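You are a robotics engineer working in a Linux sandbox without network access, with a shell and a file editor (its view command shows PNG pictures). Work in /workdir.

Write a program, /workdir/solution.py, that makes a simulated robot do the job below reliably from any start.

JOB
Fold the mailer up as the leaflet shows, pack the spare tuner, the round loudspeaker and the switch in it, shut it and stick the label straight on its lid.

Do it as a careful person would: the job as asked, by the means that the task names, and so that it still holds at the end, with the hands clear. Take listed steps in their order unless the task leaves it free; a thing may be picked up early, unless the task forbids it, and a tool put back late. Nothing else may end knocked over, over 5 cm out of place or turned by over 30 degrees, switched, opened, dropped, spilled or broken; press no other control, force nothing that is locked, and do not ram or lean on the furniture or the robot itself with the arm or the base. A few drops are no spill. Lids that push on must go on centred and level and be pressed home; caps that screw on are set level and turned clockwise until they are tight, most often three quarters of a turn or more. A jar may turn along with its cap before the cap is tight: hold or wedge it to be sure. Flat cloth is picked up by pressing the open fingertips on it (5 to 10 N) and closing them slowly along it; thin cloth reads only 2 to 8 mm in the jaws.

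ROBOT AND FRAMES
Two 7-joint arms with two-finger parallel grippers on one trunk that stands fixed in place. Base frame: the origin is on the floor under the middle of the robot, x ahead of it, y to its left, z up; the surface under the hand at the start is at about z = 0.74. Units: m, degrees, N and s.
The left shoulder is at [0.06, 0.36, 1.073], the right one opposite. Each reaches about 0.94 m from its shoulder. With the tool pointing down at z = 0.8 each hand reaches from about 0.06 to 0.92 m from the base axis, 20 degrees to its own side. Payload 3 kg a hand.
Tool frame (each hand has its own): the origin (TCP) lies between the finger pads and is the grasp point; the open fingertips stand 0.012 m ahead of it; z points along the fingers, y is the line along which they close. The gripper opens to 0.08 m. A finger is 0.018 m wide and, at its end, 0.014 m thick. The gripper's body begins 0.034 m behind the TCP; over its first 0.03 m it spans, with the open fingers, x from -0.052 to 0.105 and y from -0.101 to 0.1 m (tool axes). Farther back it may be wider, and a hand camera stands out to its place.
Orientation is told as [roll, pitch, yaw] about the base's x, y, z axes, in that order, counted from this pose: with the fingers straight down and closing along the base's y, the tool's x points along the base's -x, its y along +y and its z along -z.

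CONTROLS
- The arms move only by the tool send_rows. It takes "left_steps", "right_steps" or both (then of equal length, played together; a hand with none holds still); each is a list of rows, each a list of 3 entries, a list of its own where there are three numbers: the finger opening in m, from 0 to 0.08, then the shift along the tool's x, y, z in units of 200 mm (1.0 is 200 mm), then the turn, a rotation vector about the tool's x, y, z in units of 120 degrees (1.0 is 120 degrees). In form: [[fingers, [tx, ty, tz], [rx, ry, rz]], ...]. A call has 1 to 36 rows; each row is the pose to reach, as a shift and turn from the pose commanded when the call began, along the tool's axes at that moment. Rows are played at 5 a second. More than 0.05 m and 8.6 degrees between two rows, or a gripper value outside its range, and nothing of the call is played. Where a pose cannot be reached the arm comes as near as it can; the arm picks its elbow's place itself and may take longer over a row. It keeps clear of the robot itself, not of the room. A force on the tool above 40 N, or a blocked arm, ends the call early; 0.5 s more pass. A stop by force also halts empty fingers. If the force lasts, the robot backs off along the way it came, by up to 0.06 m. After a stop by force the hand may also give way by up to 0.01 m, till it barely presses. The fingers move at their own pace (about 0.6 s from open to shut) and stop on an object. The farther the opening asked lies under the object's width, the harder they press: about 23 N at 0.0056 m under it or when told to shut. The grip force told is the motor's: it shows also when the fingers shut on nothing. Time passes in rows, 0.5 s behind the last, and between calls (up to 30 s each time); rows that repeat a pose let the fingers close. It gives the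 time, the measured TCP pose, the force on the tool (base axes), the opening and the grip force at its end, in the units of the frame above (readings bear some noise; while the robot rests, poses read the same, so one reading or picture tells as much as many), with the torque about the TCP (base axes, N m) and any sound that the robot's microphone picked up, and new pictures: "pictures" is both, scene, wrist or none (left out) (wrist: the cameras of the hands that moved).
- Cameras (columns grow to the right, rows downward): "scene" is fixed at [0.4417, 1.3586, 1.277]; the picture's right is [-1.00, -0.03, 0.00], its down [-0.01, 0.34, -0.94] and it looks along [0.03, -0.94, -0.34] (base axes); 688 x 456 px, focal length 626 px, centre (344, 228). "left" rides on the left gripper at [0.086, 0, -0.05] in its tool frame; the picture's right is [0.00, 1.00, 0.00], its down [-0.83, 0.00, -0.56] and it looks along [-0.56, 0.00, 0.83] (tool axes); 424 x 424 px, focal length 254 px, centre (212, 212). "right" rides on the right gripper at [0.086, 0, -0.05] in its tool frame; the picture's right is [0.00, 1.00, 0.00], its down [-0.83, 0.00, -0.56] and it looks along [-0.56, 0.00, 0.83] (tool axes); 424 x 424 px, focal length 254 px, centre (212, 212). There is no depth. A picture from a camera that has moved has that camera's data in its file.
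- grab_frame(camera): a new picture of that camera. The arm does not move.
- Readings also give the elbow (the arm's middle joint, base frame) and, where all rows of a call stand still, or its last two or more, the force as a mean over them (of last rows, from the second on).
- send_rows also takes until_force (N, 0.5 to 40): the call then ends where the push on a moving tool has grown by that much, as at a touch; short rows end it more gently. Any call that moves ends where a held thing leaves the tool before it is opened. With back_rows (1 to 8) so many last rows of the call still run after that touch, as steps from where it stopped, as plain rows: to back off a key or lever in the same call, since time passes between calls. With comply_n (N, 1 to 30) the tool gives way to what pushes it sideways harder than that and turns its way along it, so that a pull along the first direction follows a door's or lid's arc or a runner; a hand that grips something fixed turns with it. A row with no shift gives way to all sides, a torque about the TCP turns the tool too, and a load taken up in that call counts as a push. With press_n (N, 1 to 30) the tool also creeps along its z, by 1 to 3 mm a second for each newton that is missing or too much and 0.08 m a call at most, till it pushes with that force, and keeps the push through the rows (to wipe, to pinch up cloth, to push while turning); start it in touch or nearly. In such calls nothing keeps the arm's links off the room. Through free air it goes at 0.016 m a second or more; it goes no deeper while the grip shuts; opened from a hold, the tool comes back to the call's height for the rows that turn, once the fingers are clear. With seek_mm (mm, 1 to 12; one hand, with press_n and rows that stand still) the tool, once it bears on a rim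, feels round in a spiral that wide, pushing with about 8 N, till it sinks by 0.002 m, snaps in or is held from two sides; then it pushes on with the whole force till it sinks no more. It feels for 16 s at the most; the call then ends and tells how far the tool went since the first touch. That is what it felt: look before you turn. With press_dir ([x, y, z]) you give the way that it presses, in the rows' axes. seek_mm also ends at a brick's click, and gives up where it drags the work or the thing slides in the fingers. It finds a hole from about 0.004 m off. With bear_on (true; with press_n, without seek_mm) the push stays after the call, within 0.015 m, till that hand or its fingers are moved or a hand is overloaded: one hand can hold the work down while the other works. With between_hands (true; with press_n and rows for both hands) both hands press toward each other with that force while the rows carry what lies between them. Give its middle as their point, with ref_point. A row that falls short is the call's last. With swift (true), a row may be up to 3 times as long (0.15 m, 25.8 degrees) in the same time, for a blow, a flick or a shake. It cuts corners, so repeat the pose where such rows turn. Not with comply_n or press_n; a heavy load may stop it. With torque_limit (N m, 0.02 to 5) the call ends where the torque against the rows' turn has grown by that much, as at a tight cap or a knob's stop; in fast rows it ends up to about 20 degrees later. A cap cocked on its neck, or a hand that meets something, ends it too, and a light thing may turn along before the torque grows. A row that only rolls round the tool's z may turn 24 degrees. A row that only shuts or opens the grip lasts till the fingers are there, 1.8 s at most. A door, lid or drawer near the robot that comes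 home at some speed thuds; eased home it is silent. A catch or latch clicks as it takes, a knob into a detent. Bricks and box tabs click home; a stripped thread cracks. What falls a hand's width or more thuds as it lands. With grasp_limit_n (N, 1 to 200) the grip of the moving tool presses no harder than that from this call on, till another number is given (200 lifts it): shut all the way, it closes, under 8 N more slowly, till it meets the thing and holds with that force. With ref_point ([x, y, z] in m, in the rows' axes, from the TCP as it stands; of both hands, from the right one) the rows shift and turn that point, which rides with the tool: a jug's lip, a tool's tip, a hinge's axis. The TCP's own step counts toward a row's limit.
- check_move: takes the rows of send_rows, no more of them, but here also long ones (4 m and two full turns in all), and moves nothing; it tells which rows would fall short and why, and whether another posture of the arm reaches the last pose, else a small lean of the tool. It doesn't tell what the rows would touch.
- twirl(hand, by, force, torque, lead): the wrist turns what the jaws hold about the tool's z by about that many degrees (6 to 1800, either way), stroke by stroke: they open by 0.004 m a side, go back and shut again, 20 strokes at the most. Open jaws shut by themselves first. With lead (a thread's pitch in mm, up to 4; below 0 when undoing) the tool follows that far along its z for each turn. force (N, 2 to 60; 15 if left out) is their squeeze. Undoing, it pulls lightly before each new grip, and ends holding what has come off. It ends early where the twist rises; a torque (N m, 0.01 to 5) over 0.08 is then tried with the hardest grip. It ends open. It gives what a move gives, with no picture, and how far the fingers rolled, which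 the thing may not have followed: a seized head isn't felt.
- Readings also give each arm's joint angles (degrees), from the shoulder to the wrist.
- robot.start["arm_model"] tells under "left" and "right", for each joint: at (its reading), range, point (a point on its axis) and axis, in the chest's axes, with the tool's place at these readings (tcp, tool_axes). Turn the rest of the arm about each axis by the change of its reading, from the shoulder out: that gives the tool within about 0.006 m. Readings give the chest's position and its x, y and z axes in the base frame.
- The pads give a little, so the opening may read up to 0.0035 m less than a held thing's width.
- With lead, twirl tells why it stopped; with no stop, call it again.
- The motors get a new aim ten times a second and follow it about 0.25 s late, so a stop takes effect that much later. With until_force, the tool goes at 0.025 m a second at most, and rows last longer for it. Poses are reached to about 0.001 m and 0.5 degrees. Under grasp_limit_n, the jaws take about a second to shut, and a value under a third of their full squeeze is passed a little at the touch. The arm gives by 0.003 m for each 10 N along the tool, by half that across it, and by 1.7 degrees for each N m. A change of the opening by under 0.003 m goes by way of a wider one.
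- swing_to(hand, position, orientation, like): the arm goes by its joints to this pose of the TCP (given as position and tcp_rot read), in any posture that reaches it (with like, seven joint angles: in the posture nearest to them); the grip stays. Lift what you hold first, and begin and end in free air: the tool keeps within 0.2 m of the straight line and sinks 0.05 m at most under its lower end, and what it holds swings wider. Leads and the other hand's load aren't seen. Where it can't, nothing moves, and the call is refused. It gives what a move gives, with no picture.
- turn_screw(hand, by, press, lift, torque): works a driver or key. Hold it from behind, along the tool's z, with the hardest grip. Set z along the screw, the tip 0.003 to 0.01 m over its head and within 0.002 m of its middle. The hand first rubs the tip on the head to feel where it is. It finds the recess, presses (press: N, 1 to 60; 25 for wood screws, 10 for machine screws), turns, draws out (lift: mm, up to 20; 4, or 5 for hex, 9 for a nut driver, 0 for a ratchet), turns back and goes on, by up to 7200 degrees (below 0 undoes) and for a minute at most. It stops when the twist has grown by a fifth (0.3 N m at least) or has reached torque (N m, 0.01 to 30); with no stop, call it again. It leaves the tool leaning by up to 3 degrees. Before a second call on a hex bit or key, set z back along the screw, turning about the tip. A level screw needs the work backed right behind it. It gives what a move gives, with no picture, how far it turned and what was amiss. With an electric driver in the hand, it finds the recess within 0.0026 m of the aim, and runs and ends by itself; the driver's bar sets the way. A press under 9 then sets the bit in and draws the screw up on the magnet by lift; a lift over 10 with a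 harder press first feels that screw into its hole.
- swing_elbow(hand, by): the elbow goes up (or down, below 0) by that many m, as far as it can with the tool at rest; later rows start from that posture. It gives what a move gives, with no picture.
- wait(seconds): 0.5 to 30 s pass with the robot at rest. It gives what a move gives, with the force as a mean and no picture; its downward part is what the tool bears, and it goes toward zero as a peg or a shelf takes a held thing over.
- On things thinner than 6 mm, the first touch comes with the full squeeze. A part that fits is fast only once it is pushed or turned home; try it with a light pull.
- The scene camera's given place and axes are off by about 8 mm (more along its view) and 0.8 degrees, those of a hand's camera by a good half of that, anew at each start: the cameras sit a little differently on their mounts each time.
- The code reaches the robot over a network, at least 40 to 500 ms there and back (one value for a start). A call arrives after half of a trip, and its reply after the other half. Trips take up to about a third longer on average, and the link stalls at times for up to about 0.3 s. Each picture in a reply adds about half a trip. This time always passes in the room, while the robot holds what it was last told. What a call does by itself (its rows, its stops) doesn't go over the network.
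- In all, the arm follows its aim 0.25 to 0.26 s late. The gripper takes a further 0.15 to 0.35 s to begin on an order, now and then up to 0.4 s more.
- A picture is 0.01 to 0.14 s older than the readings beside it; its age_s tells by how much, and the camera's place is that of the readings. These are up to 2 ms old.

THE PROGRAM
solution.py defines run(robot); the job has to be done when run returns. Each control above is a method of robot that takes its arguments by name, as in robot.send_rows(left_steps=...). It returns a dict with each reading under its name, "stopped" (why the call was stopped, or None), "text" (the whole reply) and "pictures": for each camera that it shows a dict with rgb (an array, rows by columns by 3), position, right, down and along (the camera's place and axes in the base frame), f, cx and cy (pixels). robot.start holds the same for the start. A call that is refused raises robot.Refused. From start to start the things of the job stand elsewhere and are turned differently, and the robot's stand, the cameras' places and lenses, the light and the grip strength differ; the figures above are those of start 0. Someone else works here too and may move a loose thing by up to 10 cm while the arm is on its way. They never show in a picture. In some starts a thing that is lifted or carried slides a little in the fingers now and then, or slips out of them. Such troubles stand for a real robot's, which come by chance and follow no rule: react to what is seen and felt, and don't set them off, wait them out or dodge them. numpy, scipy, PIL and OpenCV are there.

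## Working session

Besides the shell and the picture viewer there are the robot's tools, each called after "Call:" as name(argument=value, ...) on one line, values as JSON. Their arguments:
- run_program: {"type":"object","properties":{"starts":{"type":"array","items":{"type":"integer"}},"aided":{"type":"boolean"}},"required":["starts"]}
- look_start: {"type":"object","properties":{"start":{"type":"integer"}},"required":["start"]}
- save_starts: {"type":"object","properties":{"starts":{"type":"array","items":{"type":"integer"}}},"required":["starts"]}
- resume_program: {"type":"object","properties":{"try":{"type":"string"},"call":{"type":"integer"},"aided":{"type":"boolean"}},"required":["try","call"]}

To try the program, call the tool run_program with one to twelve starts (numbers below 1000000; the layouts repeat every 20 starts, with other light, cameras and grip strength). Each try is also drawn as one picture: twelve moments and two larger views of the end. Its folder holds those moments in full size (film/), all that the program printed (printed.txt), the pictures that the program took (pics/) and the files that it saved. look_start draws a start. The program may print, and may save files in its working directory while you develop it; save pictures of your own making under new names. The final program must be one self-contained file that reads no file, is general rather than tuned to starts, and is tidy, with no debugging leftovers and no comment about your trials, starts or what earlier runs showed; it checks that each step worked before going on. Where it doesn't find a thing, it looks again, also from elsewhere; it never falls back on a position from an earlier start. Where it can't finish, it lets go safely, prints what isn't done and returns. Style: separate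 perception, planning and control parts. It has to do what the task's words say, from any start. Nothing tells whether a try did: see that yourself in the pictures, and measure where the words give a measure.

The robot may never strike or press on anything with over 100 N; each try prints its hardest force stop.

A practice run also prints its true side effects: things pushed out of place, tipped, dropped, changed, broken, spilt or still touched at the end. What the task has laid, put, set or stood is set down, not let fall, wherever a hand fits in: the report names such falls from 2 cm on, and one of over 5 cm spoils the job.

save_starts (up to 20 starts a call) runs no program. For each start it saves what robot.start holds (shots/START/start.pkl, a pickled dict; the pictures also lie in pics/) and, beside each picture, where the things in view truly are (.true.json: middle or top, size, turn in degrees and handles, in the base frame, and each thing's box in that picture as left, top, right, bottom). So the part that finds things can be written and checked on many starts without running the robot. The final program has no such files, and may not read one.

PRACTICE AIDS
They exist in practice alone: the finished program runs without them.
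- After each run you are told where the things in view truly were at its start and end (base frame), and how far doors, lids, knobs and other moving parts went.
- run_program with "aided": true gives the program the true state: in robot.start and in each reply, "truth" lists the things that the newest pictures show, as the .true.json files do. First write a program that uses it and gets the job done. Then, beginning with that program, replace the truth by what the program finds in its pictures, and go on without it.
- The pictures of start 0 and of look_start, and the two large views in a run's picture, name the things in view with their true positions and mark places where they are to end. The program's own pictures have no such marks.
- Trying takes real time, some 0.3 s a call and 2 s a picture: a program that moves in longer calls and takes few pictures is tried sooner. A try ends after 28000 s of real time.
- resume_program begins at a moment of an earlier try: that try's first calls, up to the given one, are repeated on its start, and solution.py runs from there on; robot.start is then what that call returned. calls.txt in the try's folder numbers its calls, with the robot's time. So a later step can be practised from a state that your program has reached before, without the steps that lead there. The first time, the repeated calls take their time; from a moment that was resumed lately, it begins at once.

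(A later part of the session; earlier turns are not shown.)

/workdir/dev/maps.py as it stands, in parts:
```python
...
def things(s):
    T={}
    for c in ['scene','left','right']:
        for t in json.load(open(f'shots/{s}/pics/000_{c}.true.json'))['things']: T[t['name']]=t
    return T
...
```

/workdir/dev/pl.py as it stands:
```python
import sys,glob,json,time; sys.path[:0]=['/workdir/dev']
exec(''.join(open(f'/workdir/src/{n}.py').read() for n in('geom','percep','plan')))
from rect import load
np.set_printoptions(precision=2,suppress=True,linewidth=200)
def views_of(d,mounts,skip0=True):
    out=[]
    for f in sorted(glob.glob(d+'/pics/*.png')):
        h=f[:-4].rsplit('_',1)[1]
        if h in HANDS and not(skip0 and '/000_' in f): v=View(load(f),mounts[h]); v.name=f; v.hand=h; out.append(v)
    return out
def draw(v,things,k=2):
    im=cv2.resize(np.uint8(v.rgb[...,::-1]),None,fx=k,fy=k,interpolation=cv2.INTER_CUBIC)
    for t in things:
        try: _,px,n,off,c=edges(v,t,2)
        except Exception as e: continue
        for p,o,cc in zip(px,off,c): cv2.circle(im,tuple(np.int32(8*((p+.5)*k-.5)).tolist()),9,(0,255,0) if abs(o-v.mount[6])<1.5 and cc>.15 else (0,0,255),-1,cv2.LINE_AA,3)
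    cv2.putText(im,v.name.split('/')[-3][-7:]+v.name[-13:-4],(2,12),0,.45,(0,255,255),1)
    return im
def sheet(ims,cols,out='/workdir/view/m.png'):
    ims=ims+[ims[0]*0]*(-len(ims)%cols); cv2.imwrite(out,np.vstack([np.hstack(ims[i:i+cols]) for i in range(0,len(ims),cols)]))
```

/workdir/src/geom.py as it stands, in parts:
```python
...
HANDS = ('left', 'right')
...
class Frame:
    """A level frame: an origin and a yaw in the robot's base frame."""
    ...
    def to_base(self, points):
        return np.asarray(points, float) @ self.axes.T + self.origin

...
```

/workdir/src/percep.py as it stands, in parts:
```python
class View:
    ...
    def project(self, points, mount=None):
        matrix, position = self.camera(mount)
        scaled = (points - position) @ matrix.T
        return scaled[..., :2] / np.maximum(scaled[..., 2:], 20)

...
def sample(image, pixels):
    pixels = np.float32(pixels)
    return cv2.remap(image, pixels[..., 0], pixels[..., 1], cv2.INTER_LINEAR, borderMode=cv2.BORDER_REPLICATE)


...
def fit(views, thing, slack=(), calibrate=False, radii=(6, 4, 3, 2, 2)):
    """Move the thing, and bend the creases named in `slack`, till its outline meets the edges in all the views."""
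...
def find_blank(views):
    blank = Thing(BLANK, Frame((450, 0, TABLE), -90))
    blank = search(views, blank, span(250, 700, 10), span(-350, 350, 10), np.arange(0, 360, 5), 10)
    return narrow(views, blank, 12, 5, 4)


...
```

View /workdir/view/m.png

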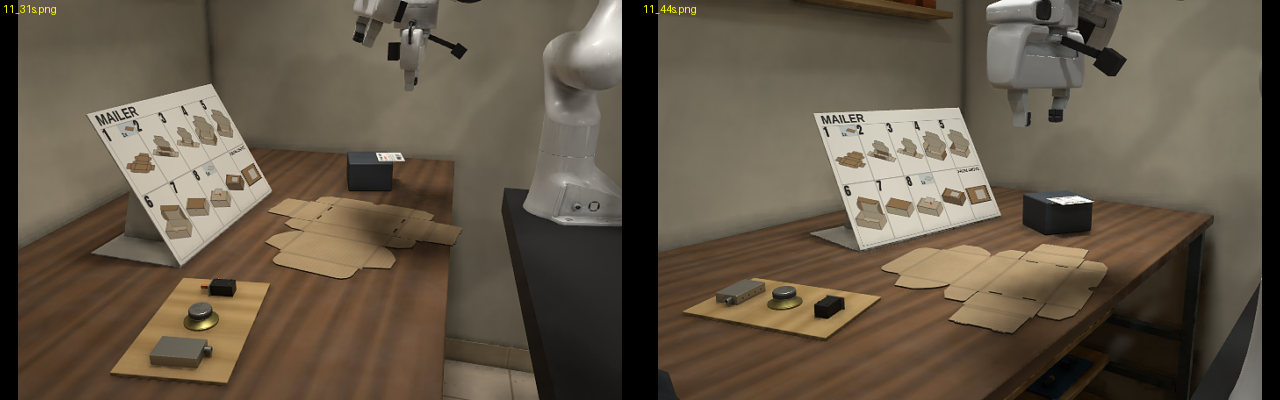

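```bash
cd /workdir; cat > dev/x0.py <<'E'
exec(open('/workdir/dev/pl.py').read())
from maps import things
rows=[]
for s,d in((0,'runs/060_start0'),(8,'runs/060_start8'),(16,'runs/061_start16')):
    M={h:np.zeros(7) for h in HANDS}; V=views_of(d,M,False); C=V[4:]; t=fit(C,find_blank(C[::3]),calibrate=True,radii=(9,6,4,3,2,2)); T=things(s); ims=[]
    for v in (V[0],V[2]):
      for n,z in(('spare tuner',761),('round loudspeaker',768),('switch',765)):
        F=Frame((*(1000*np.array(T[n]['centre'][:2])),z),T[n]['yaw']); X,Y=np.meshgrid(np.arange(-45,45,1/3),np.arange(45,-45,-1/3))
        im=np.uint8(np.clip(sample(v.rgb,v.project(F.to_base(np.dstack([X,Y,X*0])))),0,255))[...,::-1].copy()
        im[::30,:6]=255; im[:6,15::30]=255; im[:,135][::6]=(0,255,255); im[135][::6]=(0,255,255); ims.append(im)
    rows.append(np.hstack(ims))
cv2.imwrite('view/m.png',np.vstack(rows))
E
python dev/x0.py
```

```text
(no output)
```

View /workdir/view/m.png

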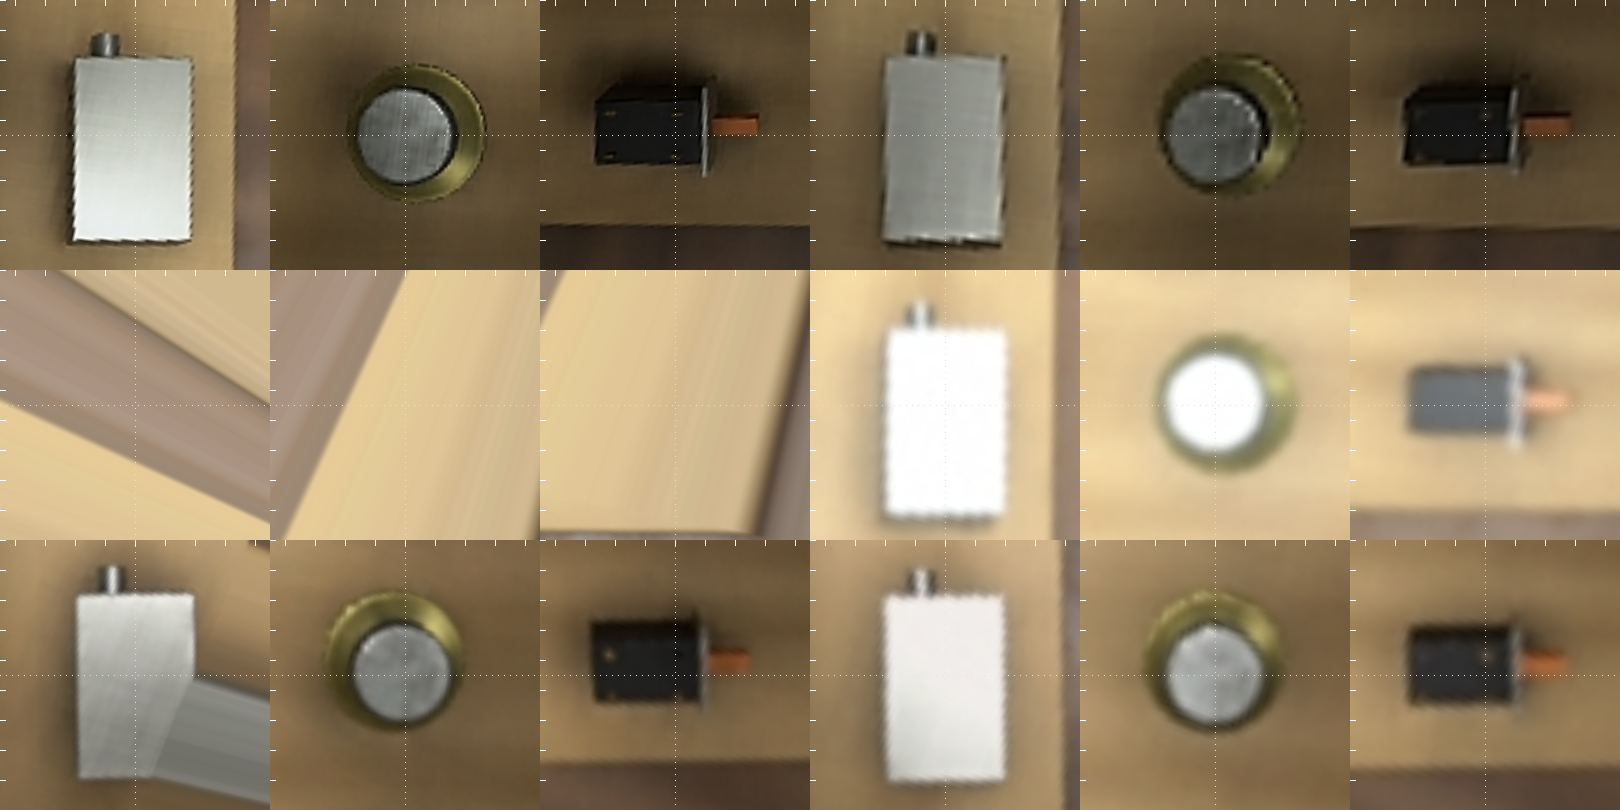

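```bash
cd /workdir; for r in 055 057 058; do echo "#### $r"; sed -n '/^def run(robot)/,$p' runs/${r}_start16/solution.py; cut -c1-130 runs/${r}_start16/log.txt | tail -22; done
```

```text
#### 055
def run(robot):
    job = begin(robot); A = job.arms
    try:
        t = TRUTH['label']; L = Frame((*(vec(*t['centre'][:2]) * 1000), 815), t['yaw'])
        loc = lambda p: job.box.local(L.place(p))
        def rep(tag, cams='right', F=L):
            for c in cams.split(): A.look(c)
            t = TRUTH['label']; f = TRUTH.get('label feeder', t); h = 'right'
            log(CALL[0], A.reading['clock'], tag, F.local(A.pose(h))[:3], 'F', F.axes.T @ A.force(h), 'g%.1f' % A.opening(h), 'label', F.to_local(vec(*t['centre']) * 1000), t['yaw'], t.get('tilt'), t['foot_top_z'], 'feeder', f.get('tilt'))
        p = L.local(A.aim['right'])
        job.go({'right': loc(shifted(p, y=-2, z=10))}, speed=10, rest=2); rep('pull')
        S = []
        for k in range(60):
            A.wait(2); S.append(round(float(np.linalg.norm(A.force('right')))))
            if S[-1] < 1.5: break
        log(S); rep('after')
        mark(job, 'free')
        for z in (16, 24, 36, 60):
            job.go({'right': loc(shifted(p, y=-2, z=z))}, speed=15, rest=2); rep(z)
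        A.wait(10); rep('later', 'right scene')
        mark(job, 'up')
    except Trouble as e:
        log('TROUBLE', e)
424 924.3 pull [ -2.7 -28.1  20.7] F [  0.    6.  -14.4] g0.2 label [ 0.  0. 13.] -99.0 4 [0.82, 0.836] feeder 4
[14, 12, 12, 11, 10, 10, 10, 8, 9, 8, 8, 9, 9, 8, 8, 8, 8, 8, 8, 8, 8, 8, 5, 0]
449 989.1 after [ -2.9 -30.   23.2] F [0.  0.1 0.1] g0.2 label [ 0.  0. 11.] -99.0 14 [0.815, 0.837] feeder 0
== free call 449
451 990.8 16 [ -2.6 -29.8  29.9] F [-0.1  0.1  0.4] g0.2 label [ 0.  0. 14.] -99.0 22 [0.815, 0.844] feeder 0
453 992.8 24 [ -2.4 -31.2  38.2] F [-0.2  0.2  0.4] g0.2 label [ 0.3 -2.  19. ] -99.0 33 [0.815, 0.852] feeder 0
455 995.2 36 [ -2.1 -30.   50.1] F [-0.1 -0.1 -0.1] g0.2 label [ 0.5 -3.  28. ] -99.0 42 [0.821, 0.866] feeder 0
457 998.2 60 [ -2.1 -29.2  72.4] F [-0.1 -0.2  0.3] g0.2 label [ 0.3 -2.  51. ] -99.0 42 [0.843, 0.888] feeder 0
460 1009.1 later [ -2.  -29.3  72.4] F [-0.1  0.   0.1] g0.2 label [ 0.3 -2.  51. ] -99.0 42 [0.843, 0.888] feeder 0
== up call 460
#### 057
def run(robot):
    job = begin(robot); A = job.arms
    try:
        L = Frame((436, -420, 815), -99)
        A.look('scene'); job.box = true_box()
        G = Frame(job.box.to_base((15, 0, 55.5)), job.box.yaw)
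        loc = lambda p: job.box.local(G.place(p))
        def rep(tag, cams='right', F=G):
            for c in cams.split(): A.look(c)
            t = TRUTH['label']; h = 'right'; b = job.box.to_local(true_box().origin)
            log(CALL[0], tag, F.local(A.pose(h))[:3], 'F', F.axes.T @ A.force(h), 'g%.1f' % A.opening(h), 'label', F.to_local(vec(*t['centre']) * 1000), t['yaw'], t.get('tilt'), t['foot_top_z'], 'box', b[:2], 'lid', ang('lid'))
        p = shifted(label_pose(36, 32, 16, 20), y=-2, grip=0)
        job.go({'right': shifted(job.here('right'), z=70)})
        job.enter('right', [loc(shifted(p, z=60)), loc(shifted(p, z=5)), loc(shifted(p, y=-30, z=10))])
        rep('above', 'right scene')
        mark(job, 'above')
        for z in (30, 20, 12, 8, 6):
            job.go({'right': loc(shifted(p, z=z))}, speed=15, rest=2); rep(z)
        mark(job, 'laid')
        job.go({'right': loc(shifted(p, z=6, grip=8))}, rest=3); rep('open')
        for y in (-3, -8, -16, -25):
            job.go({'right': loc(shifted(p, y=y, z=6 - y * 0.7, grip=8))}, speed=8, rest=2); rep(y)
        rep('end', 'scene')
        mark(job, 'off')
    except Trouble as e:
        log('TROUBLE', e)
   posture right [  6.  12.  52. 125. -71.  80.  21.] strain 0.4 [0.  0.  0.  0.  0.  0.2 0.1 0. ]
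   split right
468 above [ -2.4 -28.5  75.8] F [-0.6 -0.9  0.1] g0.4 label [ 0.4 -0.9 53.5] -89.0 42 [0.827, 0.872] box [0.5 0.1] lid 91.3
== above call 468
470 30 [ -2.3 -29.1  43.3] F [ 0.1 -0.3 -0.3] g0.4 label [ 0.4 -0.9 21.5] -89.0 38 [0.797, 0.838] box [0.5 0.1] lid 91.3
472 20 [ -3.  -28.9  33. ] F [-0.2 -0.2  0.1] g0.4 label [-0.5  2.1 16.5] -89.0 23 [0.797, 0.827] box [0.5 0.1] lid 91.3
474 12 [ -2.4 -28.9  25.8] F [ 0.1  0.  -0.3] g0.4 label [ 0.5  2.1 12.5] -89.0 14 [0.797, 0.82] box [0.5 0.1] lid 91.2
476 8 [ -2.6 -28.9  22.1] F [-0.1 -0.1  0.1] g0.4 label [-0.5  2.1 11.5] -89.0 10 [0.797, 0.816] box [0.5 0.1] lid 91.2
478 6 [ -2.6 -28.7  19.5] F [0.4 0.3 0.6] g0.4 label [0.5 2.1 9.5] -89.0 7 [0.797, 0.814] box [0.5 0.1] lid 91.2
== laid call 478
480 open [ -2.8 -28.   21.1] F [0.4 1.5 4.8] g6.7 label [-0.5  4.1  9.5] -89.0 11 [0.797, 0.813] box [0.5 0.1] lid 91.2
482 -3 [ -2.3 -30.9  22.3] F [-0.2  0.3  0.7] g7.6 label [0.5 1.1 9.5] -89.0 12 [0.797, 0.814] box [0.5 0.1] lid 91.2
484 -8 [ -3.9 -36.4  25.3] F [0.2 0.  0.1] g7.7 label [-1.6 -4.9 11.5] -89.0 15 [0.797, 0.816] box [0.5 0.1] lid 91.1
486 -16 [ -3.1 -45.   30.7] F [ 0.3  0.2 -0.1] g7.7 label [ -0.6 -14.9  13.5] -89.0 20 [0.796, 0.822] box [0.5 0.1] lid 91.1
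488 -25 [ -2.8 -53.6  37. ] F [-0.   0.1 -0.1] g7.7 label [ -0.7 -24.9  16.5] -89.0 27 [0.796, 0.828] box [0.5 0.1] lid 91.1
489 end [ -2.8 -53.6  37. ] F [-0.   0.1 -0.1] g7.7 label [ -0.7 -24.9  16.5] -89.0 27 [0.796, 0.828] box [0.5 0.1] lid 91.1
== off call 489
#### 058
def run(robot):
    job = begin(robot); A = job.arms
    try:
        G = Frame(job.box.to_base((15, 0, 55.5)), job.box.yaw)
        loc = lambda p: job.box.local(G.place(p))
        def rep(tag, cams='left', F=G):
            for c in cams.split(): A.look(c)
            t = TRUTH['label']; h = 'right'; b = job.box.to_local(vec(*TRUTH['mailer lid']['centre']) * 1000)
            log(CALL[0], tag, F.local(A.pose(h))[:3], 'F', F.axes.T @ A.force(h), 'g%.1f' % A.opening(h), 'L', F.local(A.pose('left'))[:3], F.axes.T @ A.force('left'), 'label', F.to_local(vec(*t['centre']) * 1000), t['yaw'], t.get('tilt'), t['foot_top_z'], 'box', b[:2], 'lid', ang('lid'))
        p = shifted(label_pose(36, 32, 16, 20), y=-2, grip=0)
        job.go({'right': loc(shifted(p, z=9))}, speed=10)
        hold = loc(press_pose(0, 24, (90, 28, 0), 14, 1))
        job.enter('left', [shifted(hold, z=25, y=30), shifted(hold, z=6)])
        job.go({'left': shifted(hold, z=6)}, speed=40); rep('over')
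        job.press('left', hold, 9); rep('pressed')
        mark(job, 'pressed')
        job.go({'right': loc(shifted(p, z=11, grip=6))}, rest=3); rep('open')
        for y in (-1, -2, -4):
            job.go({'right': loc(shifted(p, y=y, z=11 - y * 0.7, grip=6))}, speed=8, rest=2); rep(y)
        S = []
        for k in range(40):
            if np.linalg.norm(A.force('right')) < 1.2: break
            A.wait(2); S.append(round(float(np.linalg.norm(A.force('right')))))
        log(S)
        for y in (-8, -16, -25):
            job.go({'right': loc(shifted(p, y=y, z=11 - y * 0.7, grip=6))}, speed=8, rest=2); rep(y)
        job.lift('left', 30)
        rep('end', 'scene left')
        mark(job, 'off')
    except Trouble as e:
        log('TROUBLE', e)
   posture left [  12.   36.   28.   76.    1.   94. -141.] strain 21.7 [ 0.   0.1 21.3  0.   0.1  0.1  0.1  0. ]
484 over [ -2.6 -27.6  21.8] F [-0.2  0.5 -0.2] g0.2 L [ 1.1 30.9 20.2] [-0.3 -0.7 -0.3] label [-0.5  4.1 11.5] -89.0 9 [0.797, 0.
[486] pressed l:[16.1 30.7 72.5] F[ 2.1 -1.5  9.1] g14.1 | d(0.2,0.2,0.2) z-0 t0 bw=91 fw=88 llw?=96 l=91 rlw=93 tf=88
487 pressed [ -2.5 -27.2  21.7] F [-0.3  2.  -0.9] g0.2 L [ 1.1 30.7 17. ] [ 2.1 -1.5  9.1] label [ 0.5  4.1 10.5] -89.0 17 [0.796
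== pressed call 487
489 open [ -3.1 -28.2  25.4] F [-0.6  1.6 -0.5] g6.7 L [ 0.8 30.7 17. ] [ 1.6 -1.5  9. ] label [-0.5  4.1 10.5] -89.0 13 [0.796, 0
491 -1 [ -2.4 -30.   25.5] F [ 0.1  0.  -0.2] g6.7 L [ 0.8 30.8 17. ] [ 1.4 -1.5  8.8] label [-0.5  3.1  9.5] -89.0 12 [0.796, 0.8
493 -2 [ -2.2 -31.   26.5] F [ 0.1 -0.2 -0.2] g6.7 L [ 0.8 30.8 17. ] [ 1.5 -1.5  9.1] label [-0.5  3.1  9.5] -89.0 11 [0.796, 0.8
495 -4 [ -2.9 -33.1  28. ] F [-0.3 -0.2 -0.1] g6.7 L [ 0.7 30.8 17. ] [ 1.5 -1.   9.2] label [-0.5  4.1  9.5] -89.0 11 [0.796, 0.8
[]
497 -8 [ -3.  -36.9  30.2] F [ 0.2  0.  -0.1] g6.7 L [ 0.7 30.8 17. ] [ 1.1 -1.3  8.9] label [-0.5  3.1  1.5] -89.0 3 [0.796, 0.79
499 -16 [ -3.2 -44.5  35.1] F [-0.2 -0.3 -0.1] g6.7 L [ 0.7 30.9 17. ] [ 0.1 -2.4  9.7] label [-0.5  3.1  1.5] -89.0 3 [0.796, 0.7
501 -25 [ -2.7 -53.2  42.9] F [-0.1 -0.  -0.1] g6.7 L [ 0.7 30.9 17. ] [-0.1 -2.2  9.5] label [-0.5  3.1  1.5] -89.0 3 [0.796, 0.7
504 end [ -2.7 -53.1  42.9] F [-0.3  0.3  1.2] g6.7 L [ 0.3 28.7 43. ] [0.1 0.2 0. ] label [-0.5  3.1  0.5] -89.0 3 [0.794, 0.798]
== off call 504
```

```bash
cd /workdir && wc -l src/*.py dev/*.py && cat src/geom.py
```

```text
   113 src/ctl.py
   219 src/geom.py
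   188 src/percep.py
   238 src/plan.py
   454 src/steps.py
    11 dev/build.py
    56 dev/clear.py
    69 dev/dbg.py
    46 dev/dry.py
    19 dev/hinges.py
   116 dev/lib.py
    24 dev/maps.py
     3 dev/matplotlib_free.py
     4 dev/mk.py
    14 dev/mont.py
    20 dev/pl.py
    22 dev/rect.py
    11 dev/summ.py
    11 dev/t1.py
    21 dev/t2.py
    12 dev/x0.py
    23 dev/x1.py
    54 dev/x2.py
    36 dev/x3.py
    47 dev/x4.py
    35 dev/x5.py
    14 dev/x6.py
    20 dev/x7.py
    19 dev/x8.py
  1919 total
import re

import cv2
import numpy as np
from scipy import ndimage, optimize
from scipy.spatial.transform import Rotation

TABLE = 740.0
HANDS = ('left', 'right')
SIDE = {'left': -1, 'right': 1}
OTHER = {'left': 'right', 'right': 'left'}
SHOULDER = {'left': (60.0, 360.0), 'right': (60.0, -360.0)}
FLIP = np.diag([1.0, -1.0, -1.0])


def vec(*values):
    return np.array(values, float)


def sin(degrees):
    return np.sin(np.radians(degrees))


def cos(degrees):
    return np.cos(np.radians(degrees))


def bearing(v):
    return np.degrees(np.arctan2(v[1], v[0]))


def wrap(angle, middle=0.0, period=360.0):
    """The angle, shifted by whole periods to lie nearest to middle."""
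    return (angle - middle + period / 2) % period - period / 2 + middle


def span(first, last, step):
    """Evenly spaced values from first to last, at most step apart."""
    return np.linspace(first, last, max(1, int(np.ceil(abs(last - first) / step))) + 1)


def turn(axis, degrees):
    return cv2.Rodrigues(np.asarray(axis, float) * np.radians(degrees))[0]


def yaw_matrix(degrees):
    return turn((0, 0, 1), degrees)


def tool_axes(posture):
    """Tool axes for (azimuth of the camera's side, pitch towards that side, roll)."""
    return Rotation.from_euler('ZYX', posture, degrees=True).as_matrix() @ FLIP


def posture_of(axes):
    return Rotation.from_matrix(axes @ FLIP).as_euler('ZYX', degrees=True)


def make_pose(point, posture, grip, at=(0, 0, 0)):
    """The pose [x, y, z, azimuth, pitch, roll, grip] that puts the tool's point `at` on `point`."""
    return np.r_[np.asarray(point, float) - tool_axes(posture) @ np.asarray(at, float), posture, grip]


def shifted(pose, x=0.0, y=0.0, z=0.0, grip=None):
    pose = pose + vec(x, y, z, 0, 0, 0, 0)
    if grip is not None:
        pose[..., 6] = grip
    return pose


def swung(pose, pivot, axis, degrees):
    """The pose, turned about an axis through the pivot."""
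    rotation = turn(axis, degrees)
    return np.r_[pivot + rotation @ (pose[:3] - pivot), posture_of(rotation @ tool_axes(pose[3:6])), pose[6]]


class Frame:
    """A level frame: an origin and a yaw in the robot's base frame."""

    def __init__(self, origin, yaw):
        self.origin, self.yaw = np.array(origin, float), float(yaw)
        self.axes = yaw_matrix(yaw)

    def to_base(self, points):
        return np.asarray(points, float) @ self.axes.T + self.origin

    def to_local(self, points):
        return (np.asarray(points, float) - self.origin) @ self.axes

    def place(self, poses):
        """Poses of this frame as poses of the base frame."""
        poses = np.array(poses, float)
        poses[..., :3] = self.to_base(poses[..., :3])
        poses[..., 3] += self.yaw
        return poses

    def moved(self, x=0.0, y=0.0, z=0.0, yaw=0.0):
        """This frame, shifted along its own axes and turned."""
        return Frame(self.to_base((x, y, z)), self.yaw + yaw)

    def local(self, pose):
        return np.r_[self.to_local(pose[:3]), pose[3] - self.yaw, pose[4:]]


# The blank lies in its own frame: origin under the middle of the base, y towards the lid.
CARD = 3.0
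BASE_X, BASE_Y, WALL, EAR_X, TOP, INNER = 93.2, 53.5, 55.0, 90.0, 6.9, 52.0
LID_Y, TUCK_Y, TUCK, WING_X = 108.5, 212.0, 48.0, 82.0


def mirrored(half):
    return half + [(-x, y) for x, y in reversed(half) if x]


def panel_table():
    """Per panel: its parent, a point of its crease, the way it extends, and its flat outline."""
    ear = [(90, 55.3), (134.5, 55.3), (138.5, 59), (138.5, 90), (114, 104.1), (90, 105.6)]
    panels = {
        'base': (None, (0, 0), (0, 1), mirrored([(93.2, -53.5), (93.2, 53.5)])),
        'front wall': ('base', (0, -53.5), (0, -1),
                       mirrored([(0, -97), (8, -100), (11, -108), (90, -108), (90, -53.5)])),
        'back wall': ('base', (0, 53.5), (0, 1), mirrored([(90, 53.5), (90, 108.5)])),
        'lid': ('back wall', (0, 108.5), (0, 1), mirrored([(82, 108.5), (82, 212)])),
        'tuck flap': ('lid', (0, 212), (0, 1),
                      mirrored([(76.7, 212), (76.7, 238), (74.3, 249), (66.5, 257), (55.5, 259.8)])),
    }
    for name, s in SIDE.items():
        side = {
            'front ear': ('front wall', 90, [(x, -y) for x, y in ear]),
            'back ear': ('back wall', 90, ear),
            'outer wall': ('base', 93.2, [(93.2, -54.3), (148.2, -54.3), (148.2, 54.3), (93.2, 54.3)]),
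            'wall top': (name + ' outer wall', 148.2, [(148.2, -50), (155.1, -50), (155.1, 50), (148.2, 50)]),
            'inner wall': (name + ' wall top', 155.1,
                           [(155.1, -50), (207.4, -47.5), (207.4, 47.5), (155.1, 50)]),
            'lid wing': ('lid', 82, [(82, 112), (90, 113), (97, 116), (104, 122), (112, 131),
                                     (127.1, 154), (127.1, 188.6), (82, 205)]),
        }
        for part, (parent, crease, outline) in side.items():
            panels[f'{name} {part}'] = (parent, (s * crease, 0), (s, 0), [(s * x, y) for x, y in outline])
    return panels


PANELS = panel_table()


def panel_motion(name, angles):
    """Rotation and shift that take a panel from the flat blank to where these crease angles put it."""
    parent, crease, outward, _ = PANELS[name]
    if parent is None:
        return np.eye(3), np.zeros(3)
    rotation, shift = panel_motion(parent, angles)
    own = turn((outward[1], -outward[0], 0), angles.get(name, 0.0))
    pivot = vec(*crease, CARD / 2)
    return rotation @ own, shift + rotation @ (pivot - own @ pivot)


def panel_points(name, angles, flat):
    rotation, shift = panel_motion(name, angles)
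    return np.asarray(flat, float) @ rotation.T + shift


class Shape:
    """Slabs of one thickness, hinged to each other, and the blend of log colours in which they stand out."""

    def __init__(self, panels, thickness, blend, spacing):
        self.panels, self.thickness, self.blend = panels, thickness, np.float32(blend)
        self.corners, self.rims = {}, {}
        for name, (_, _, _, outline) in panels.items():
            corners, rim = np.array(outline, float), []
            for first, last in zip(corners, np.roll(corners, -1, 0)):
                length = np.linalg.norm(last - first)
                count = max(1, round(length / spacing))
                for point in first + np.outer(np.arange(0.5, count) / count, last - first):
                    rim.append([(*point, 0), (*point, thickness), (*point + (last - first) / length, thickness)])
            self.rims[name] = np.array(rim)
            self.corners[name] = np.array([[(*point, z) for point in corners] for z in (0, thickness)])
        self.owner = np.repeat(list(panels), [len(rim) for rim in self.rims.values()])

    def bent(self, points, angles):
        """Each panel's points, where these crease angles put them."""
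        motions, moved = {None: (np.eye(3), np.zeros(3))}, {}
        for name, (parent, crease, outward, _) in self.panels.items():
            rotation, shift = motions[parent]
            own = turn((outward[1], -outward[0], 0), angles.get(name, 0.0))
            pivot = vec(*crease, self.thickness / 2)
            motions[name] = rotation, shift = rotation @ own, shift + rotation @ (pivot - own @ pivot)
            moved[name] = points[name] @ rotation.T + shift
        return moved


def slab(outline, thickness, blend, spacing):
    return Shape({'slab': (None, (0, 0), (0, 1), outline)}, thickness, blend, spacing)


def oblong(width, first, last):
    return mirrored([(width / 2, first), (width / 2, last)])


class Thing:
    """A shape at a place, with the angles of its creases."""

    def __init__(self, shape, frame, angles=()):
        self.shape, self.frame, self.angles = shape, frame, dict(angles)

    def rims(self):
        """Along every panel's rim: a point of its lower face, one of its upper face, and the next one there."""
        return self.frame.to_base(np.concatenate(list(self.shape.bent(self.shape.rims, self.angles).values())))

    def faces(self):
        return [self.frame.to_base(faces) for faces in self.shape.bent(self.shape.corners, self.angles).values()]


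BRIGHT_TAN, TAN, WHITE, GREY, RED = (-3, 7, -3), (-5, 10.3, -5), (0, 0, 1), (-1.5, 0, 1.5), (5, -5, 0)
BLANK = Shape(PANELS, CARD, BRIGHT_TAN, 6)
MAILER = Shape(PANELS, CARD, TAN, 6)
BOARD = slab(oblong(150, -120, 120), 6, BRIGHT_TAN, 8)
LABEL = slab(oblong(80, -33, 33), 0.3, WHITE, 3)
FEEDER = slab(oblong(120, -8.4, 109.6), 75, GREY, 6)
LEAFLET, LEAFLET_SLOPE = slab(oblong(420, 0, 328), 2, WHITE, 10), 54.0
```

```bash
cd /workdir && cat src/percep.py
```

```text
class View:
    """A hand camera's picture. `mount` is how the camera sits off its told place, and how its blur shifts edges."""

    def __init__(self, picture, mount):
        self.mount = mount
        self.position = 1000 * np.array(picture['position'])
        self.axes = np.array([picture['right'], picture['down'], picture['along']])
        self.lens = np.array([[picture['f'], 0, picture['cx'] - 0.5], [0, picture['f'], picture['cy'] - 0.5], [0, 0, 1]])
        self.rgb = np.float32(picture['rgb'])
        rows, columns = np.indices(self.rgb.shape[:2])
        self.blind = (rows > 280) & (np.abs(columns - picture['cx']) > 90)
        self.blind[[0, -1]] = self.blind[:, [0, -1]] = True

    def camera(self, mount=None):
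        """The projection matrix and the camera's true place."""
        mount = self.mount if mount is None else mount
        return self.lens @ turn(mount[3:6], 1) @ self.axes, self.position + mount[:3] @ self.axes

    def project(self, points, mount=None):
        matrix, position = self.camera(mount)
        scaled = (points - position) @ matrix.T
        return scaled[..., :2] / np.maximum(scaled[..., 2:], 20)

    def ground(self, pixels, height):
        """The points at this height that these pixels show."""
        matrix, position = self.camera()
        rays = np.insert(np.asarray(pixels, float), 2, 1, -1) @ np.linalg.inv(matrix).T
        return position + rays * ((height - position[2]) / rays[..., 2])[..., None]

    def channel(self, blend, blur):
        """A blend of the log colours; not a number where the fingers are."""
        return np.where(self.blind, np.nan, np.log(cv2.GaussianBlur(self.rgb, (0, 0), blur) + 6) @ np.float32(blend))


def sample(image, pixels):
    pixels = np.float32(pixels)
    return cv2.remap(image, pixels[..., 0], pixels[..., 1], cv2.INTER_LINEAR, borderMode=cv2.BORDER_REPLICATE)


def silhouette(view, thing):
    """The rim points on the thing's outline in this view: their indices, their pixels and the outward normals."""
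    pixels = view.project(thing.rims())
    corner = np.clip(pixels.min((0, 1)), -400, 400) - 8
    mask = np.zeros(np.int32(np.clip(pixels.max((0, 1)) - corner + 9, 9, 1200))[::-1], np.uint8)
    for faces in thing.faces():
        lower, upper = np.int32(8 * (view.project(faces) - corner))
        for polygon in (lower, upper, *np.stack([lower, upper, np.roll(upper, 1, 0), np.roll(lower, 1, 0)], 1)):
            cv2.fillPoly(mask, [polygon], 255, shift=3)
    along = pixels[:, 2] - pixels[:, 1]
    normals = along[:, ::-1] * (1, -1) / (np.linalg.norm(along, axis=1, keepdims=True) + 1e-9)
    index, normals = np.tile(np.arange(len(pixels)), 2), np.r_[normals, -normals]
    face = np.int32(((pixels[index, 1] - pixels[index, 0]) * normals).sum(1) > 0)
    probes = pixels[index, face, None] - corner + normals[:, None] * vec(-2, 2.5, 5)[:, None]
    inside, *outside = sample(mask, probes).T > 127
    keep = inside & ~np.any(outside, 0)
    return (index[keep], face[keep]), pixels[index, face][keep], normals[keep]


def search(views, thing, xs, ys, yaws, reach):
    """The place on this grid at which the thing's outline shows the most contrast, probed `reach` mm to either side."""
    origins = np.stack(np.meshgrid(xs, ys, thing.frame.origin[2]), -1).reshape(-1, 3)
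    scores = np.zeros((len(yaws), len(origins)))
    for view in views:
        index, pixels, normals = silhouette(view, thing)
        points = thing.rims()[index]
        outward = view.ground(pixels + normals, points[:, 2]) - points
        outward *= reach / np.linalg.norm(outward, axis=1, keepdims=True)
        probes = thing.frame.to_local([points - outward, points + outward])[:, ::len(points) // 100 + 1]
        image, (matrix, position) = view.channel(thing.shape.blend, 0.7 + reach / 10), view.camera()
        shifts = np.float32(matrix @ (origins - position).T)
        for k, yaw in enumerate(yaws):
            u, v, w = np.float32(matrix @ yaw_matrix(yaw) @ probes.reshape(-1, 3).T)[..., None] + shifts[:, None]
            w = np.maximum(w, 20)
            inside, outside = np.split(cv2.remap(image, u / w, v / w, cv2.INTER_NEAREST, borderMode=cv2.BORDER_REPLICATE), 2)
            scores[k] += np.nan_to_num(np.clip(inside - outside, -0.4, 0.4)).mean(0)
    k, best = np.unravel_index(scores.argmax(), scores.shape)
    return Thing(thing.shape, Frame(origins[best], yaws[k]), thing.angles)


def narrow(views, thing, shift, swing, step):
    """Search round the thing's place, so far and by so many degrees to either side."""
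    (x, y, _), yaw = thing.frame.origin, thing.frame.yaw
    radius = np.linalg.norm((thing.rims() - thing.frame.origin)[..., :2], axis=2).mean()
    return search(views, thing, span(x - shift, x + shift, step), span(y - shift, y + shift, step),
                  span(yaw - swing, yaw + swing, np.degrees(step / radius)), step)


def edges(view, thing, radius):
    """For the outline's points in sight: their indices, the normals, how far out the edge is, and its contrast."""
    index, pixels, normals = silhouette(view, thing)
    offsets = np.arange(-radius - 3, radius + 3.1, 0.5)
    lines = pixels[:, None] + offsets[:, None] * normals[:, None]
    beside = [lines + side * normals[:, None, ::-1] * (1, -1) for side in (-1.2, 0, 1.2)]
    image = view.channel(thing.shape.blend, 0.7)
    profile = np.mean([sample(image, line) for line in beside], 0)
    colours = np.mean([sample(view.rgb, line) for line in beside], 0)
    contrast = np.nan_to_num(profile[:, 2:-10] - profile[:, 10:-2])
    rough = (contrast * np.exp(-0.5 * (offsets[6:-6] / (radius + 1)) ** 2)).argmax(1)
    rows, window = np.arange(len(rough))[:, None], rough[:, None] + np.arange(1, 11)
    steep = np.linalg.norm(colours[rows, window + 1] - colours[rows, window], axis=2)
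    weight = np.maximum(steep - 0.4 * steep.max(1, keepdims=True), 1e-6) ** 2
    found = (weight * (offsets[window] + 0.25)).sum(1) / weight.sum(1)
    seen = np.isfinite(profile).all(1)
    return ((index[0][seen], index[1][seen]), pixels[seen], normals[seen], found[seen],
            contrast[rows[:, 0], rough][seen])


MOUNT_SPREAD = vec(5, 5, 5, 0.6, 0.6, 0.6, 0.5)


def fit(views, thing, slack=(), calibrate=False, radii=(6, 4, 3, 2, 2)):
    """Move the thing, and bend the creases named in `slack`, till its outline meets the edges in all the views."""
    slack, shape, guess = dict(slack), thing.shape, thing
    mounts = list({id(view.mount): view.mount for view in views}.values()) if calibrate else []
    spread = np.r_[30, 30, 10, list(slack.values()), np.tile(MOUNT_SPREAD, len(mounts))]
    values = np.concatenate([np.zeros(3 + len(slack)), *mounts])

    def unpack(values):
        angles = {name: guess.angles.get(name, 0.0) + change for name, change in zip(slack, values[3:])}
        trial = dict(zip(map(id, mounts), values[3 + len(slack):].reshape(-1, len(MOUNT_SPREAD))))
        return Thing(shape, guess.frame.moved(values[0], values[1], 0, values[2]), {**guess.angles, **angles}), trial

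    def misfits(values, found):
        thing, trial = unpack(values)
        rims, parts = thing.rims(), []
        for view, (index, pixels, normals, offsets, contrast) in zip(views, found):
            mount = trial.get(id(view.mount), view.mount)
            error = ((view.project(rims[index], mount) - pixels) * normals).sum(1) + mount[6] - offsets
            parts.append(error[contrast > 0.15])
        return np.concatenate([*parts, values / spread])

    for radius in radii:
        found = [edges(view, thing, radius) for view in views]
        values = optimize.least_squares(misfits, values, args=(found,), loss='cauchy', f_scale=radius / 4,
                                        x_scale=spread, diff_step=None, max_nfev=5).x
        thing, trial = unpack(values)
        for mount in mounts:
            mount[:] = trial[id(mount)]
    return thing


def agreement(views, thing, panels=None):
    """Of the outline's points in sight (on these panels), the share that has an edge close by."""
    close = []
    for view in views:
        index, _, _, offsets, contrast = edges(view, thing, 2)
        chosen = np.isin(thing.shape.owner[index[0]], panels or list(thing.shape.panels))
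        close.extend(((np.abs(offsets - view.mount[6]) < 1.5) & (contrast > 0.15))[chosen])
    return sum(close) / (len(close) + 5)


def find_blank(views):
    blank = Thing(BLANK, Frame((450, 0, TABLE), -90))
    blank = search(views, blank, span(250, 700, 10), span(-350, 350, 10), np.arange(0, 360, 5), 10)
    return narrow(views, blank, 12, 5, 4)


def find_board(views):
    board = Thing(BOARD, Frame((500, 350, TABLE), 0))
    board = search(views, board, span(250, 850, 8), span(100, 650, 8), np.arange(0, 180, 5), 8)
    return fit(views, narrow(views, board, 9, 5, 3))


def find_label(views):
    """The label on its feeder; it juts out towards the robot."""
    label = Thing(LABEL, Frame((450, -350, TABLE + FEEDER.thickness), -90))
    label = search(views, label, span(230, 700, 5), span(-620, -50, 5), span(-160, -20, 7), 5)
    return fit(views, narrow(views, label, 6, 7, 2), radii=(4, 3, 2, 2))


def find_leaflet(views):
    leaflet = Thing(LEAFLET, Frame((680, 0, TABLE), -90), {'slab': LEAFLET_SLOPE})
    leaflet = search(views, leaflet, span(520, 900, 8), span(-320, 320, 10), span(-126, -54, 2), 10)
    return fit(views, narrow(views, leaflet, 12, 2, 4))


def table_edge(views, axis, places, along):
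    """Of these places on an axis, the one where the table's red-brown begins."""
    points = np.stack(np.meshgrid(places, along, TABLE, indexing='ij'), -1)[:, :, 0][..., [axis, 1 - axis, 2]]
    step = 10 * np.eye(3)[axis]
    gains = []
    for view in views:
        image = view.channel(RED, 1.2)
        gains.append(sample(image, view.project(points + step)) - sample(image, view.project(points - step)))
    gains = np.nan_to_num(np.clip(np.concatenate(gains, 1), -0.3, 0.3)).sum(1)
    return places[gains.argmax()]
```

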